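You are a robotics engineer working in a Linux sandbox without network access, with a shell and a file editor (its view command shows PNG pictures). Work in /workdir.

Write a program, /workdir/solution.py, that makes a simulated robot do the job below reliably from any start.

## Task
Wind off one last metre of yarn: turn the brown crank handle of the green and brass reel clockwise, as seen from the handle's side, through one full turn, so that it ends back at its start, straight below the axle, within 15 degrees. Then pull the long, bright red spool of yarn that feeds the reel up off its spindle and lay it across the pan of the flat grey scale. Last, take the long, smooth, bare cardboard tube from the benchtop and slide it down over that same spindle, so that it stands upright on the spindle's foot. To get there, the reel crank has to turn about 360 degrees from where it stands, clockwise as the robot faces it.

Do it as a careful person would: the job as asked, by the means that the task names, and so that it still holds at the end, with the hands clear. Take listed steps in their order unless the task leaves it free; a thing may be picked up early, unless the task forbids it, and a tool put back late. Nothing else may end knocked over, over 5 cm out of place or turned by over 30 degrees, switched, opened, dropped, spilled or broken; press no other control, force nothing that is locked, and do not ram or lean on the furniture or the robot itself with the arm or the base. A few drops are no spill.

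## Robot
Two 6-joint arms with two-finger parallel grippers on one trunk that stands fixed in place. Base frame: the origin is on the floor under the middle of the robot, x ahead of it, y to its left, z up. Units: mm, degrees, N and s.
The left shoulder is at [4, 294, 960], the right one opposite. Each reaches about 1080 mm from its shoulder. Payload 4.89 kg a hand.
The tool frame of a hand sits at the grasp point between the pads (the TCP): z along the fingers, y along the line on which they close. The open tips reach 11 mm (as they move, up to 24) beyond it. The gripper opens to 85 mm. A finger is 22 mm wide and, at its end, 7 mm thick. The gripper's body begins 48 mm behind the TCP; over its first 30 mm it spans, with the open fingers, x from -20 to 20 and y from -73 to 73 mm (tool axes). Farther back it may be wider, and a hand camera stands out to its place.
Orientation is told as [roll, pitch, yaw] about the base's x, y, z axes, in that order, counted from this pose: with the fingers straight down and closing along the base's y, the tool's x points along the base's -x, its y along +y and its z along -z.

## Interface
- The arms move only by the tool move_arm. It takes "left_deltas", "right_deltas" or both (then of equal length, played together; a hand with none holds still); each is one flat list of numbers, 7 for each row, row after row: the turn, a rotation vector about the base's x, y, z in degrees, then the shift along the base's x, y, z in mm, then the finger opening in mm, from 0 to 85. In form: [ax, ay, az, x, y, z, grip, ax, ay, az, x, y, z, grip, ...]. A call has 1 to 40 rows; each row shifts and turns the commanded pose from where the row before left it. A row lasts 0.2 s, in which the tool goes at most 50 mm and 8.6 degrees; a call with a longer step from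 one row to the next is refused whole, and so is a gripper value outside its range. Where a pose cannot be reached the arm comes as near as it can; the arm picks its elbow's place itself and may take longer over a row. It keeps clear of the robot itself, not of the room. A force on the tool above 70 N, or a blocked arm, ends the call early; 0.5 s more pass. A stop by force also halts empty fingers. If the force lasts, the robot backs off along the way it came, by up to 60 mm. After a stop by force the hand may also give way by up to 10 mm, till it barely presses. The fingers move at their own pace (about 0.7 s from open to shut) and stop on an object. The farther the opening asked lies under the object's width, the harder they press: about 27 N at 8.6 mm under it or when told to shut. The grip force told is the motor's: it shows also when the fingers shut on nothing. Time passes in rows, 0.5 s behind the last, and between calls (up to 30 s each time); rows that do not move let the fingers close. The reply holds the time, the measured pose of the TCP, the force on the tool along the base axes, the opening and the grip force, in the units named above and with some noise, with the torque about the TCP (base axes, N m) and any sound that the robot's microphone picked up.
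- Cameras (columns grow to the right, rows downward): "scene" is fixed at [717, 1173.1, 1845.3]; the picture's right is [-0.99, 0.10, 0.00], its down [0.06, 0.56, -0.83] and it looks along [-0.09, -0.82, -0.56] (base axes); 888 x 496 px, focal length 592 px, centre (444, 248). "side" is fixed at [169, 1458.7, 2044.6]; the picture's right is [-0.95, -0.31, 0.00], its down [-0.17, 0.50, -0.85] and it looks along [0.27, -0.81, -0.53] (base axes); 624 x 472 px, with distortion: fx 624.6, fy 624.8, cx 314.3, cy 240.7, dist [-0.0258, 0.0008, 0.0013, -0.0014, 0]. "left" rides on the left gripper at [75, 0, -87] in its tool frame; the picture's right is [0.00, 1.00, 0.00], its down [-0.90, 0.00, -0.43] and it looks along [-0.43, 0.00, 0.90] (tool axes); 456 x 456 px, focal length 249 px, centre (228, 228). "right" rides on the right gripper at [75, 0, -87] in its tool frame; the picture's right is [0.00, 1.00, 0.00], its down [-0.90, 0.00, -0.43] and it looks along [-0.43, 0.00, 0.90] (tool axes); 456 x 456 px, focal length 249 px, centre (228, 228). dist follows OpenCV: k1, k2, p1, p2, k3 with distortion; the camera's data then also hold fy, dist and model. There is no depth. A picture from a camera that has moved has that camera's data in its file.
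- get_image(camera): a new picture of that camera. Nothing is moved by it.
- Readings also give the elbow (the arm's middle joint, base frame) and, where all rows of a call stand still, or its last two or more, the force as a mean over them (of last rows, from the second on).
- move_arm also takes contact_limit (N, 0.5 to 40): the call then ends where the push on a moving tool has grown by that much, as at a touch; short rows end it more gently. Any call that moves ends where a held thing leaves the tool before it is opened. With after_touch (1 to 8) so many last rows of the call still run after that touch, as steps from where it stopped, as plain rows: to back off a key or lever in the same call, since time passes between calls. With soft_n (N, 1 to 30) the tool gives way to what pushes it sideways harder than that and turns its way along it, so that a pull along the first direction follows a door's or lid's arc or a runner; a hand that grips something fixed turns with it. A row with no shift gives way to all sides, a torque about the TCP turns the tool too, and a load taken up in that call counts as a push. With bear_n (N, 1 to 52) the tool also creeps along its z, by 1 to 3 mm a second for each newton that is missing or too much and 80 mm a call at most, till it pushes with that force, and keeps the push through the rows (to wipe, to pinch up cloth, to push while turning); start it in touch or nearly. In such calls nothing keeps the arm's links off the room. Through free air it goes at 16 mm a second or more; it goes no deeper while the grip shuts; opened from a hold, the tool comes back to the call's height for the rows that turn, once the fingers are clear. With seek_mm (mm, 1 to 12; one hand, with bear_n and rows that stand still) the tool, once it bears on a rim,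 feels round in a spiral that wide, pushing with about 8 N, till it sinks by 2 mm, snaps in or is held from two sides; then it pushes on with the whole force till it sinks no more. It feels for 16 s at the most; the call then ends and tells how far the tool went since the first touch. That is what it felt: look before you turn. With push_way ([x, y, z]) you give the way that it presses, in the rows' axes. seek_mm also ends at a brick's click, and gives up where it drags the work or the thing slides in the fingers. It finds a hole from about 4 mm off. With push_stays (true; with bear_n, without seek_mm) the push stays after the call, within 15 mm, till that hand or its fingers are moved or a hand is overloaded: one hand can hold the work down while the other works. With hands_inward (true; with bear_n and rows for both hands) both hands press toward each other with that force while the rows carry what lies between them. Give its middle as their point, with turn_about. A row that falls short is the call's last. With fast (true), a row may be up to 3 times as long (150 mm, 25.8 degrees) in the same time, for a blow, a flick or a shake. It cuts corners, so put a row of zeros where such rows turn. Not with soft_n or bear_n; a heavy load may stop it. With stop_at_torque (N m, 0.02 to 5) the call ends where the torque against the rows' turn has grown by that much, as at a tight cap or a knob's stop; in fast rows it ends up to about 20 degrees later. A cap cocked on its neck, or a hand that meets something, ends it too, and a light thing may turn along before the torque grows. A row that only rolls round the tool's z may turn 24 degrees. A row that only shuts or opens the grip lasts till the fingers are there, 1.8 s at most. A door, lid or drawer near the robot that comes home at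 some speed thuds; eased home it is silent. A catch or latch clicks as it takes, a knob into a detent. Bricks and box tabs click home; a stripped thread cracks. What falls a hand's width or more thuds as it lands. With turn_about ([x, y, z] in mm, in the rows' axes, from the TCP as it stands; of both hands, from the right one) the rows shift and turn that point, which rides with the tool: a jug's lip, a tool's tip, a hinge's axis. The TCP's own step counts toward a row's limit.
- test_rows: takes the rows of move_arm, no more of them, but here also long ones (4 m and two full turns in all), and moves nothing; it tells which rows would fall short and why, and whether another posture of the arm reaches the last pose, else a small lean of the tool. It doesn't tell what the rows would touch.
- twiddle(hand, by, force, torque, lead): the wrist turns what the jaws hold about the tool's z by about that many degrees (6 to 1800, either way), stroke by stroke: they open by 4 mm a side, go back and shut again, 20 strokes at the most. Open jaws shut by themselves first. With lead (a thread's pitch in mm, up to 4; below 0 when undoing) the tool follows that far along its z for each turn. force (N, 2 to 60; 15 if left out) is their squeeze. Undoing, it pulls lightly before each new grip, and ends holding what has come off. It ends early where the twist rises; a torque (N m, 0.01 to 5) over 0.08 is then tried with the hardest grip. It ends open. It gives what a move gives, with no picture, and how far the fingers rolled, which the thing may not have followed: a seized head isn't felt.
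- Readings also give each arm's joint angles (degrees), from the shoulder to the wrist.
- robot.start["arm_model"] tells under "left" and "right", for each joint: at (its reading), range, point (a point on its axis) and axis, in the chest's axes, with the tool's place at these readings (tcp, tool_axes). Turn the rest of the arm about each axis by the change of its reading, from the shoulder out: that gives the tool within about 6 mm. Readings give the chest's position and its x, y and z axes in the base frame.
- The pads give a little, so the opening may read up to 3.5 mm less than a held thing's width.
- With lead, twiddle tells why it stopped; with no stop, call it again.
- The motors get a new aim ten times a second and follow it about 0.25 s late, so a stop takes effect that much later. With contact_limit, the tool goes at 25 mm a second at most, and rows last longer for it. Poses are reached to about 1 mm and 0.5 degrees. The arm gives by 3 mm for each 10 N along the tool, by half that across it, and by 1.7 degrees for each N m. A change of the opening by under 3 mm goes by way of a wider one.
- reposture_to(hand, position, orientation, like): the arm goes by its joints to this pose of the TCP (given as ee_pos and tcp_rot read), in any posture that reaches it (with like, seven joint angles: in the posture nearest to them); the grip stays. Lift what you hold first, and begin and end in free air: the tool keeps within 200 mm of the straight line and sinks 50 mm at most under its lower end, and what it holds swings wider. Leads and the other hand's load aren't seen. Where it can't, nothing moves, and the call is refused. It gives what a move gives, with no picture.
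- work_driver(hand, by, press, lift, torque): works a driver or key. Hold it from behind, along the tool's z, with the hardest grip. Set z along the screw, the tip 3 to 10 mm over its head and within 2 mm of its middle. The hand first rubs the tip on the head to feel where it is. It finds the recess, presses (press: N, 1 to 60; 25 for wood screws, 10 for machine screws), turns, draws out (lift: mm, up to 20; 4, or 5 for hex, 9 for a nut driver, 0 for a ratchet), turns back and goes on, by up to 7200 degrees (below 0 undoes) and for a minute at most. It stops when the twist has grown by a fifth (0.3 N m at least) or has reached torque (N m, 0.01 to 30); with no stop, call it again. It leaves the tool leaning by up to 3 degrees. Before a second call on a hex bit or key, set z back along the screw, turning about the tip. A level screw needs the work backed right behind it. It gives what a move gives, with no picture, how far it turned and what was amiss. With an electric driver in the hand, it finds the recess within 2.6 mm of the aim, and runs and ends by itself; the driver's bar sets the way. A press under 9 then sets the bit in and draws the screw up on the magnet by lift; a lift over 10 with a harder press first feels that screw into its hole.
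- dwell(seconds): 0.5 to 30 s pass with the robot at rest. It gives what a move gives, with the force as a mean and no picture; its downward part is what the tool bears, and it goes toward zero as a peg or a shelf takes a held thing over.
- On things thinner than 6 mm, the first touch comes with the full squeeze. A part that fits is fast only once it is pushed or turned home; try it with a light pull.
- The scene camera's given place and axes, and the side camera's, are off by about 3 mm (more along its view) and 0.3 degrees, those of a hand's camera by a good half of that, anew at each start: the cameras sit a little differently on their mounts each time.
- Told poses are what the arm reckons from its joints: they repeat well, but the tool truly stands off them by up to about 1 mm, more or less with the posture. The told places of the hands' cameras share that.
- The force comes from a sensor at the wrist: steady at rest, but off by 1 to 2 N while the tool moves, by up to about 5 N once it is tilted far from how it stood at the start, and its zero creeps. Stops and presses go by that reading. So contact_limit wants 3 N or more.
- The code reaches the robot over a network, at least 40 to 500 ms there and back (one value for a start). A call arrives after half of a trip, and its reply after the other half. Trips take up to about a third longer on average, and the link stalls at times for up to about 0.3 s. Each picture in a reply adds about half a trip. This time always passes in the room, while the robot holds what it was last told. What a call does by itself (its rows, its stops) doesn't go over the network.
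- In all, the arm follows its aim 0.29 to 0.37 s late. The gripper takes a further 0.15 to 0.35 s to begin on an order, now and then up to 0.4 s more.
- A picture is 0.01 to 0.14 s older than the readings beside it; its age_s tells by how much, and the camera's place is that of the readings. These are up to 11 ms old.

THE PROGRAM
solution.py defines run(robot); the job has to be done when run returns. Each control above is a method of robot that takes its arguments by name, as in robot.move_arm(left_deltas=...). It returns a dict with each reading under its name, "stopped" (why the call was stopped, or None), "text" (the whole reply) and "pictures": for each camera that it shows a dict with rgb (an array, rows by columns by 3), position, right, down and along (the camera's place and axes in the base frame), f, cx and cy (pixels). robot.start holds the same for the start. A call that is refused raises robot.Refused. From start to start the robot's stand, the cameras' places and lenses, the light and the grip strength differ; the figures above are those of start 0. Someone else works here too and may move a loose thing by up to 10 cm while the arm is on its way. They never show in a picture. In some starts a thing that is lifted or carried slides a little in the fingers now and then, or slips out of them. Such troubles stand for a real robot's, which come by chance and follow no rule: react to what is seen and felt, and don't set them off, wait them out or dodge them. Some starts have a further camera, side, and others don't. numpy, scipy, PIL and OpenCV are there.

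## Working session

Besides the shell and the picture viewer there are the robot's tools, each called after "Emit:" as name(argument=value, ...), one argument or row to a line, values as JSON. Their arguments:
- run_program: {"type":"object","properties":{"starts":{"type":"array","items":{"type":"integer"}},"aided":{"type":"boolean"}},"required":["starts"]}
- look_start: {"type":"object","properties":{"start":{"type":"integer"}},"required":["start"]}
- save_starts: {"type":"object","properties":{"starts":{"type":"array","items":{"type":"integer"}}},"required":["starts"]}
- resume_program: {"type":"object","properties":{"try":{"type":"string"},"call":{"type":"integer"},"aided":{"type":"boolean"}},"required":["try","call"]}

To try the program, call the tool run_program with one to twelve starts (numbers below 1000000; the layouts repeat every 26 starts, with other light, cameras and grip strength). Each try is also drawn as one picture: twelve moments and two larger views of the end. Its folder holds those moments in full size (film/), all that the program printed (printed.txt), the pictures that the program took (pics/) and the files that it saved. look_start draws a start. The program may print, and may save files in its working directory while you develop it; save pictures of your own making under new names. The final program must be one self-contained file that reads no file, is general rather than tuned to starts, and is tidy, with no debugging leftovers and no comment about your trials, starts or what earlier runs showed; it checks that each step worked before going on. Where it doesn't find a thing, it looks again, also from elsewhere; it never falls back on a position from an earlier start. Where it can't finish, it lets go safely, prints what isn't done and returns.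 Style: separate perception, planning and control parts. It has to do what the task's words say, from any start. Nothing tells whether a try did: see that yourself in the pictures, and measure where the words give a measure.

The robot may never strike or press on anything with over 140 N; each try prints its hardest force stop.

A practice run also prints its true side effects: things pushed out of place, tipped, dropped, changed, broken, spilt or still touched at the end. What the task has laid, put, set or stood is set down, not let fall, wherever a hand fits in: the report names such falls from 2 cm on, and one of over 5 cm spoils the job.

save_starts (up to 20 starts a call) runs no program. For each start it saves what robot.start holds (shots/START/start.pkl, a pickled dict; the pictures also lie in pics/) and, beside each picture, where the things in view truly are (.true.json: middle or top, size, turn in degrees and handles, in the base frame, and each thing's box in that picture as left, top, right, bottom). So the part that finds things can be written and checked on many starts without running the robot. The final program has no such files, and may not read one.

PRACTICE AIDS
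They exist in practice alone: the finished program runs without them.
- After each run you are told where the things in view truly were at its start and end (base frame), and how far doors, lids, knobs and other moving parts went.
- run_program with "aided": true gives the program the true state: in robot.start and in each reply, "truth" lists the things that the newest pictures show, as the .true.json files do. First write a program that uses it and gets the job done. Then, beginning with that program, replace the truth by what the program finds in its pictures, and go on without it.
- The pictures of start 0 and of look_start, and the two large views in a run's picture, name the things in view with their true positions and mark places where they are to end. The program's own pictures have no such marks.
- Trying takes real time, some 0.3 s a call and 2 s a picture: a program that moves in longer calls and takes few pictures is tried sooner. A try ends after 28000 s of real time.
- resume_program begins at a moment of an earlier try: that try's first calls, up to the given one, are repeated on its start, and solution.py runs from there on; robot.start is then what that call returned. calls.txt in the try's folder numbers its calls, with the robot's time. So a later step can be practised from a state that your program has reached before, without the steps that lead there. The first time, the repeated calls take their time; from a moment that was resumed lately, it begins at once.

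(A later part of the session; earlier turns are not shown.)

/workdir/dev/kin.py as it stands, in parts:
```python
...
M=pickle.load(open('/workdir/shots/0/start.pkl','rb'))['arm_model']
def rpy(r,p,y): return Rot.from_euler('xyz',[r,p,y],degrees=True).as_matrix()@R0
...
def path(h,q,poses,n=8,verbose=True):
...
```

View /workdir/dev/a.png

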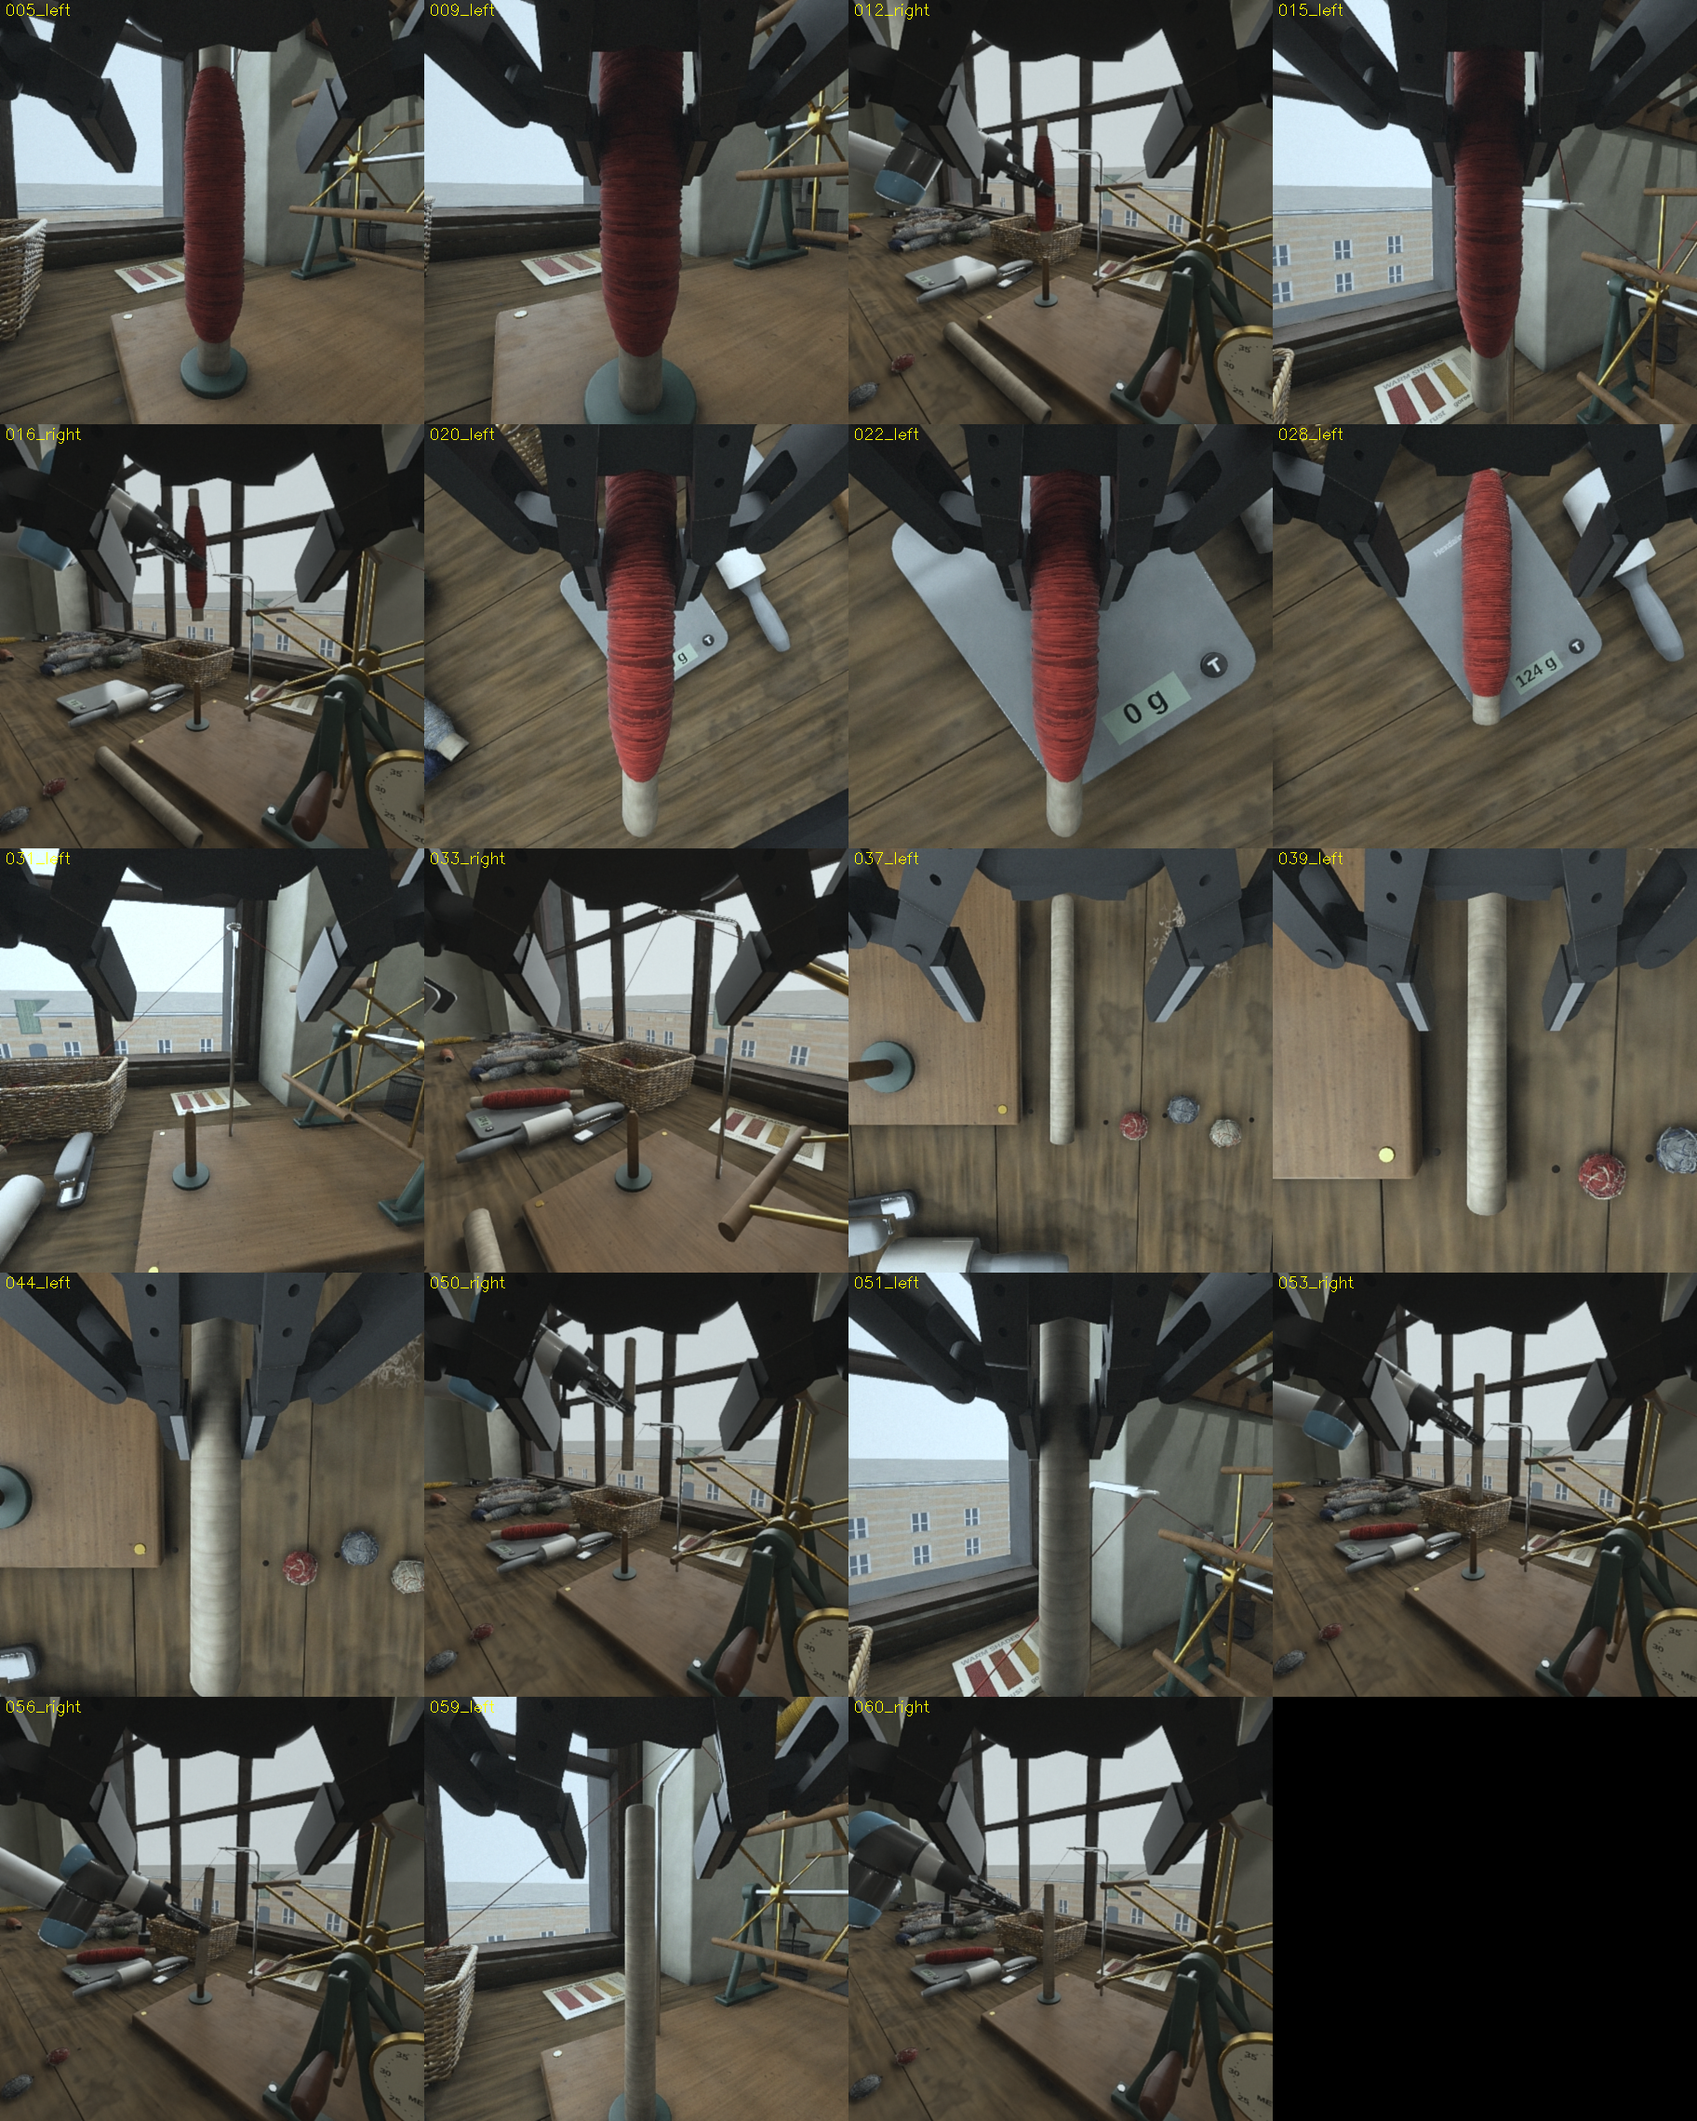

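```bash
cd /workdir/dev; python3 -c "
from kin import *
np.set_printoptions(suppress=True)
def Rx(a): return Rot.from_euler('x',a,degrees=True).as_matrix()
for X,Y in [(700,60),(850,-40),(750,-40)]:
    print('crank',X,Y)
    def c(a): return [X-207,Y-330+68*np.sin(np.radians(a)),1085-68*np.cos(np.radians(a))]
    R=rpy(0,-50,0)
    ps=[([X-290,Y-330,1100],R)]
    for a in range(0,360,90): ps+=[(c(a),Rx(-45)@R),(c(a+90),Rx(45)@R)]
    q=path('right',M['right']['at'],ps,n=5)
    q=path('right',q,[([X-290,Y-330,1100],R),([X-270,Y-250,1250],rpy(0,-40,40))],n=5)
"
```

```text
crank 700 60
[ 410 -270 1100] q [  5. -38.   0. 145. 157.  94.   3.] err 0.0 elbow [-200. -437. 1295.] w1 [ 172. -402. 1179.] w2 [ 160. -276. 1179.] w3 [ 301. -270. 1191.]
[ 493. -270. 1017.] q [ 24.   7.   0. 140. 195. 137. -19.] err 0.0 elbow [ 106. -391. 1382.] w1 [ 300. -303. 1052.] w2 [ 247. -188. 1052.] w3 [ 384. -205. 1082.]
[ 493. -202. 1085.] q [ -6. -16.   0. 147. 189.  58.  34.] err 0.0 elbow [ -52. -401. 1369.] w1 [ 241. -433. 1111.] w2 [ 254. -306. 1111.] w3 [ 384. -267. 1150.]
[ 493. -202. 1085.] q [ 34.   2.   0. 129. 170. 144.  -9.] err 0.0 elbow [  67. -407. 1385.] w1 [ 315. -240. 1131.] w2 [ 244. -135. 1131.] w3 [ 384. -137. 1150.]
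[ 493. -270. 1153.] q [-23. -31.   0. 142. 159.  44.  21.] err 0.0 elbow [-141. -327. 1323.] w1 [ 198. -471. 1187.] w2 [ 247. -354. 1187.] w3 [ 384. -335. 1218.]
[ 493. -270. 1153.] q [ 24. -10.   0. 129. 167. 137. -19.] err 0.0 elbow [ -13. -445. 1378.] w1 [ 300. -303. 1188.] w2 [ 247. -188. 1188.] w3 [ 384. -205. 1218.]
[ 493. -338. 1085.] q [-39. -31.   0. 149. 153.  33.   2.] err 0.0 elbow [-105. -278. 1325.] w1 [ 164. -495. 1139.] w2 [ 243. -396. 1139.] w3 [ 384. -403. 1150.]
[ 493. -338. 1085.] q [ 12.  -8.   0. 141. 188. 128. -29.] err 0.0 elbow [  -1. -426. 1381.] w1 [ 279. -364. 1113.] w2 [ 252. -240. 1113.] w3 [ 384. -273. 1150.]
[ 493. -270. 1017.] q [-23.  -9.   0. 156. 196.  44.  21.] err 0.0 elbow [   0. -387. 1380.] w1 [ 198. -471. 1051.] w2 [ 247. -354. 1051.] w3 [ 384. -335. 1082.]
[ 410 -270 1100] q [  5. -38.   0. 145. 157.  94.   3.] err 0.0 elbow [-200. -437. 1295.] w1 [ 172. -402. 1179.] w2 [ 160. -276. 1179.] w3 [ 301. -270. 1191.]
[ 430 -190 1250] q [ -1. -32.   0. 113. 114.  65. -34.] err 0.0 elbow [-163. -409. 1322.] w1 [ 224. -416. 1382.] w2 [ 226. -289. 1382.] w3 [ 360. -249. 1359.]
crank 850 -40
[ 560 -370 1100] q [-16. -17.   0. 135. 167.  78. -10.] err 0.0 elbow [ -55. -380. 1367.] w1 [ 277. -474. 1180.] w2 [ 311. -352. 1180.] w3 [ 451. -370. 1191.]
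[ 643. -370. 1017.] q [  4.  18.   0. 127. 204. 120. -35.] err 0.0 elbow [ 190. -405. 1364.] w1 [ 413. -390. 1042.] w2 [ 405. -263. 1042.] w3 [ 534. -305. 1082.]
[ 643. -302. 1085.] q [-19.   4.   0. 130. 185.  48.  25.] err 0.0 elbow [  88. -422. 1384.] w1 [ 359. -513. 1116.] w2 [ 399. -392. 1116.] w3 [ 534. -367. 1150.]
[ 643. -302. 1085.] q [ 13.  12.   0. 120. 187. 128. -29.] err 0.0 elbow [ 146. -393. 1375.] w1 [ 430. -329. 1113.] w2 [ 401. -205. 1113.] w3 [ 534. -237. 1150.]
[ 643. -370. 1153.] q [-28.  -4.   0. 124. 165.  40.  16.] err 0.0 elbow [  34. -398. 1384.] w1 [ 336. -559. 1192.] w2 [ 396. -447. 1192.] w3 [ 534. -435. 1218.]
[ 643. -370. 1153.] q [  4.   3.   0. 119. 180. 120. -35.] err 0.0 elbow [  81. -412. 1384.] w1 [ 413. -390. 1178.] w2 [ 405. -263. 1178.] w3 [ 534. -305. 1218.]
[ 643. -438. 1085.] q [-37.   2.   0. 128. 167.  35.   5.] err 0.0 elbow [  76. -423. 1385.] w1 [ 318. -603. 1135.] w2 [ 394. -501. 1135.] w3 [ 534. -503. 1150.]
[ 643. -438. 1085.] q [ -6.   8.   0. 127. 195. 112. -41.] err 0.0 elbow [ 116. -419. 1381.] w1 [ 395. -449. 1108.] w2 [ 409. -323. 1108.] w3 [ 534. -373. 1150.]
[ 643. -370. 1017.] q [-28.  11.   0. 134. 190.  40.  16.] err 0.0 elbow [ 137. -453. 1377.] w1 [ 336. -559. 1056.] w2 [ 396. -447. 1056.] w3 [ 534. -435. 1082.]
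[ 560 -370 1100] q [-16. -17.   0. 135. 167.  78. -10.] err 0.0 elbow [ -55. -380. 1367.] w1 [ 277. -474. 1180.] w2 [ 311. -352. 1180.] w3 [ 451. -370. 1191.]
[ 580 -290 1250] q [-15. -14.   0. 101. 113.  58. -48.] err 0.0 elbow [ -37. -386. 1372.] w1 [ 341. -489. 1392.] w2 [ 374. -366. 1392.] w3 [ 510. -349. 1359.]
crank 750 -40
[ 460 -370 1100] q [-24. -39.   0. 145. 153.  72. -16.] err 0.0 elbow [-183. -302. 1288.] w1 [ 161. -458. 1182.] w2 [ 213. -342. 1182.] w3 [ 351. -370. 1191.]
[ 543. -370. 1017.] q [  5.   8.   0. 142. 208. 121. -35.] err 0.0 elbow [ 118. -408. 1381.] w1 [ 316. -391. 1042.] w2 [ 305. -265. 1042.] w3 [ 434. -305. 1082.]
[ 543. -302. 1085.] q [-25. -14.   0. 144. 178.  42.  19.] err 0.0 elbow [ -29. -370. 1372.] w1 [ 243. -498. 1121.] w2 [ 297. -383. 1121.] w3 [ 434. -367. 1150.]
[ 543. -302. 1085.] q [ 17.   1.   0. 133. 187. 131. -26.] err 0.0 elbow [  63. -412. 1385.] w1 [ 336. -331. 1115.] w2 [ 300. -209. 1115.] w3 [ 434. -237. 1150.]
[ 543. -370. 1153.] q [-38. -24.   0. 136. 147.  34.   4.] err 0.0 elbow [ -73. -309. 1348.] w1 [ 216. -531. 1204.] w2 [ 293. -431. 1204.] w3 [ 434. -435. 1218.]
[ 543. -370. 1153.] q [  5. -11.   0. 131. 178. 121. -35.] err 0.0 elbow [ -21. -420. 1377.] w1 [ 316. -391. 1178.] w2 [ 305. -265. 1178.] w3 [ 434. -305. 1218.]
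[ 543. -438. 1085.] q [-48. -18.   0. 140. 143.  29. -13.] err 0.0 elbow [ -23. -318. 1364.] w1 [ 201. -565. 1158.] w2 [ 295. -479. 1158.] w3 [ 434. -503. 1150.]
[ 543. -438. 1085.] q [ -8.  -6.   0. 141. 196. 110. -42.] err 0.0 elbow [  15. -406. 1382.] w1 [ 291. -447. 1107.] w2 [ 310. -321. 1107.] w3 [ 434. -373. 1150.]
[ 543. -370. 1017.] q [-38.  -6.   0. 149. 179.  34.   4.] err 0.0 elbow [  31. -389. 1383.] w1 [ 216. -531. 1068.] w2 [ 293. -431. 1068.] w3 [ 434. -435. 1082.]
[ 460 -370 1100] q [-24. -39.   0. 145. 153.  72. -16.] err 0.0 elbow [-183. -302. 1288.] w1 [ 161. -458. 1182.] w2 [ 213. -342. 1182.] w3 [ 351. -370. 1191.]
[ 480 -290 1250] q [-21. -29.   0. 109. 103.  56. -54.] err 0.0 elbow [-132. -340. 1331.] w1 [ 230. -476. 1397.] w2 [ 274. -357. 1397.] w3 [ 410. -349. 1359.]
```

```bash
cd /workdir; cat > solution.py <<'E'
import numpy as np,pickle
from scipy.spatial.transform import Rotation as Rot
R0=np.diag([-1.,1,-1]);UP=np.array([0,0,1.])
def rpy(r,p,y): return Rot.from_euler('xyz',[r,p,y],degrees=True).as_matrix()@R0
def Rx(a): return Rot.from_euler('x',a,degrees=True).as_matrix()
LOG=[]
class Arm:
    def __init__(s,robot,h):
        s.r=robot;s.h=h;s.last=robot.start;s.grip=85;s.cp=s.p;s.cR=s.R
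    @property
    def p(s): return np.array(s.last[s.h+'_ee_pos'],float)
    @property
    def R(s): return rpy(*s.last[s.h+'_tcp_rot'])
    def say(s,tag):
        l=s.last;h=s.h
        print(tag,h[0],l['clock'],np.round(s.p-s.cp,1),'F',l[h+'_ft_force'],'gap',l[h+'_finger_gap'],l[h+'_grasp_force'],(l['stopped'] or '')[:90],[x for x in l['text'].split('\n') if 'sound' in x or 'hear' in x or 'thud' in x])
    def path(s,poses,grip=None,step=40,tag='',**k):
        if grip is not None: s.grip=grip
        rows=[];p,R=s.cp,s.cR
        for P,Q in poses:
            P=p if P is None else np.array(P,float);Q=R if Q is None else Q
            d=P-p;w=np.degrees(Rot.from_matrix(Q@R.T).as_rotvec())
            n=int(max(1,np.ceil(np.linalg.norm(d)/step),np.ceil(np.linalg.norm(w)/8)))
            rows+=[[*(w/n),*(d/n),s.grip]]*n;p,R=P,Q
        s.cp,s.cR=p,R
        for i in range(0,len(rows),40):
            s.last=s.r.move_arm(**{s.h+'_deltas':[float(x) for r in rows[i:i+40] for x in r]},**k)
            if s.last['stopped']: break
        s.say(tag)
        if s.last['stopped']:
            if s.last['stopped'] and 'force on the tool changed' not in s.last['stopped']: print(s.last['text'])
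            s.cp,s.cR=s.p,s.R
    def go(s,P=None,R=None,**k): s.path([(P,R)],**k)
    def pic(s,tag,cam=None):
        r=s.r.get_image(camera=cam or s.h);T={t['name']:t for t in r['truth']}
        LOG.append(dict(tag=tag,cam=cam or s.h,pic=r['pictures'][cam or s.h],truth=T,read={k:v for k,v in r.items() if k.startswith(('left','right'))}))
        o=''
        for n in('threaded madder yarn cop','empty paper tube','yarn scale'):
            if n in T:
                c=np.array(T[n]['centre']);o+=f" | {n[-4:]} {c} yaw {T[n]['yaw']} tilt {T[n].get('tilt')}"
                if s.grip==0 and np.linalg.norm(c-s.p)<60: o+=f' inhand {np.round(s.R.T@(c-s.p))}'
        print('   PIC',tag,o)
        s.T.update(T)
def run(robot):
  try:
    T={t['name']:t for t in robot.start['truth']};Arm.T=T
    X,Y,_=T['threaded madder yarn cop']['centre']
    L=Arm(robot,'left');Rr=Arm(robot,'right')
    L.go([380,170,1330],rpy(0,-15,0));Rr.go([380,-200,1330],rpy(0,-15,0));L.pic('survey');Rr.pic('survey')
    def c(a): return np.array([X-207,Y-330+68*np.sin(np.radians(a)),1085-68*np.cos(np.radians(a))])
    R=rpy(0,-50,0)
    Rr.go(c(0)+[-70,0,120],rpy(0,-30,0));Rr.pic('handle')
    Rr.go(c(0)-80*(Rx(-45)@R)[:,2],Rx(-45)@R,grip=45);Rr.pic('handle')
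    Rr.go(c(0),step=20,tag='at handle')
    for a in range(0,360,90):
        Rr.go(grip=16,tag='close')
        Rr.path([(c(a+b),Rx(b-45)@R) for b in np.arange(6,91,6)],tag='stroke')
        Rr.go(grip=40)
        if a<270: Rr.go(R=Rx(-45)@R)
    Rr.go(Rr.cp-80*Rr.cR[:,2],grip=85);Rr.pic('handle_end')
    Rr.go([X-270,Y-250,1250],rpy(0,-40,40));Rr.pic('cop')
    R=rpy(0,-60,-30);z=R[:,2];G=np.array([X,Y,1005.])-2*z
    L.path([(G-140*z+[0,0,100],R),(G-110*z,R)]);L.pic('cop')
    L.go(G,step=20);L.go(grip=0,tag='cop grip')
    for k in range(6): L.go(L.cp+4*UP,step=2,tag='pull')
    L.go(G+[0,0,140],step=15,tag='up');L.pic('cop_held');L.pic('cop_held','right')
    S=np.array(T['yarn scale pan']['top'])
    R2=rpy(0,30,-35);P=S+[0,0,25.5]-2*R2[:,2]
    L.go(P+[-20,-130,170],R2,tag='carry');L.pic('scale_held')
    S=np.array(T['yarn scale pan']['top']);P=S+[0,0,25.5]-2*R2[:,2]
    L.go(P+[0,0,40]);L.pic('scale_hover')
    S=np.array(T['yarn scale pan']['top']);P=S+[0,0,25.5]-2*R2[:,2]
    L.go(P+[0,0,20]);L.go(P+[0,0,-10],step=3,contact_limit=4,tag='set')
    L.go(grip=58);L.go(grip=85);L.go(L.cp+[0,0,160]);L.pic('laid')
    U=np.array(T['empty paper tube']['centre'])
    L.go(U+[-20,0,250],rpy(0,0,-30));L.pic('tube');L.pic('tube','right')
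    U=np.array(T['empty paper tube']['centre'])
    R3=rpy(0,30,-90);P=U-6*R3[:,2]
    L.go(P+[0,0,70],R3,grip=60);L.pic('tube_hover');U=np.array(T['empty paper tube']['centre']);P=U-6*R3[:,2]
    L.go(P+[0,0,70]);L.go(P,step=10,contact_limit=5,tag='down');L.pic('tube_at')
    L.go(grip=0,tag='tube grip');L.go(P+[0,0,100],tag='lift');L.pic('tube_held')
    G=np.array([X,Y,1018.])-6*z
    L.go(G+[-100,20,150],R,tag='turn');L.go(G+[0,0,135]);L.pic('tube_over');L.pic('tube_over','right')
    L.go(G+[0,0,-10],step=5,contact_limit=8,tag='insert');L.pic('tube_in','right')
    L.go(grip=60);L.go(L.cp-110*z);L.pic('tube_on');L.pic('tube_on','right')
  finally:
    pickle.dump(LOG,open('log.pkl','wb'))
E
```

```text
(no output)
```

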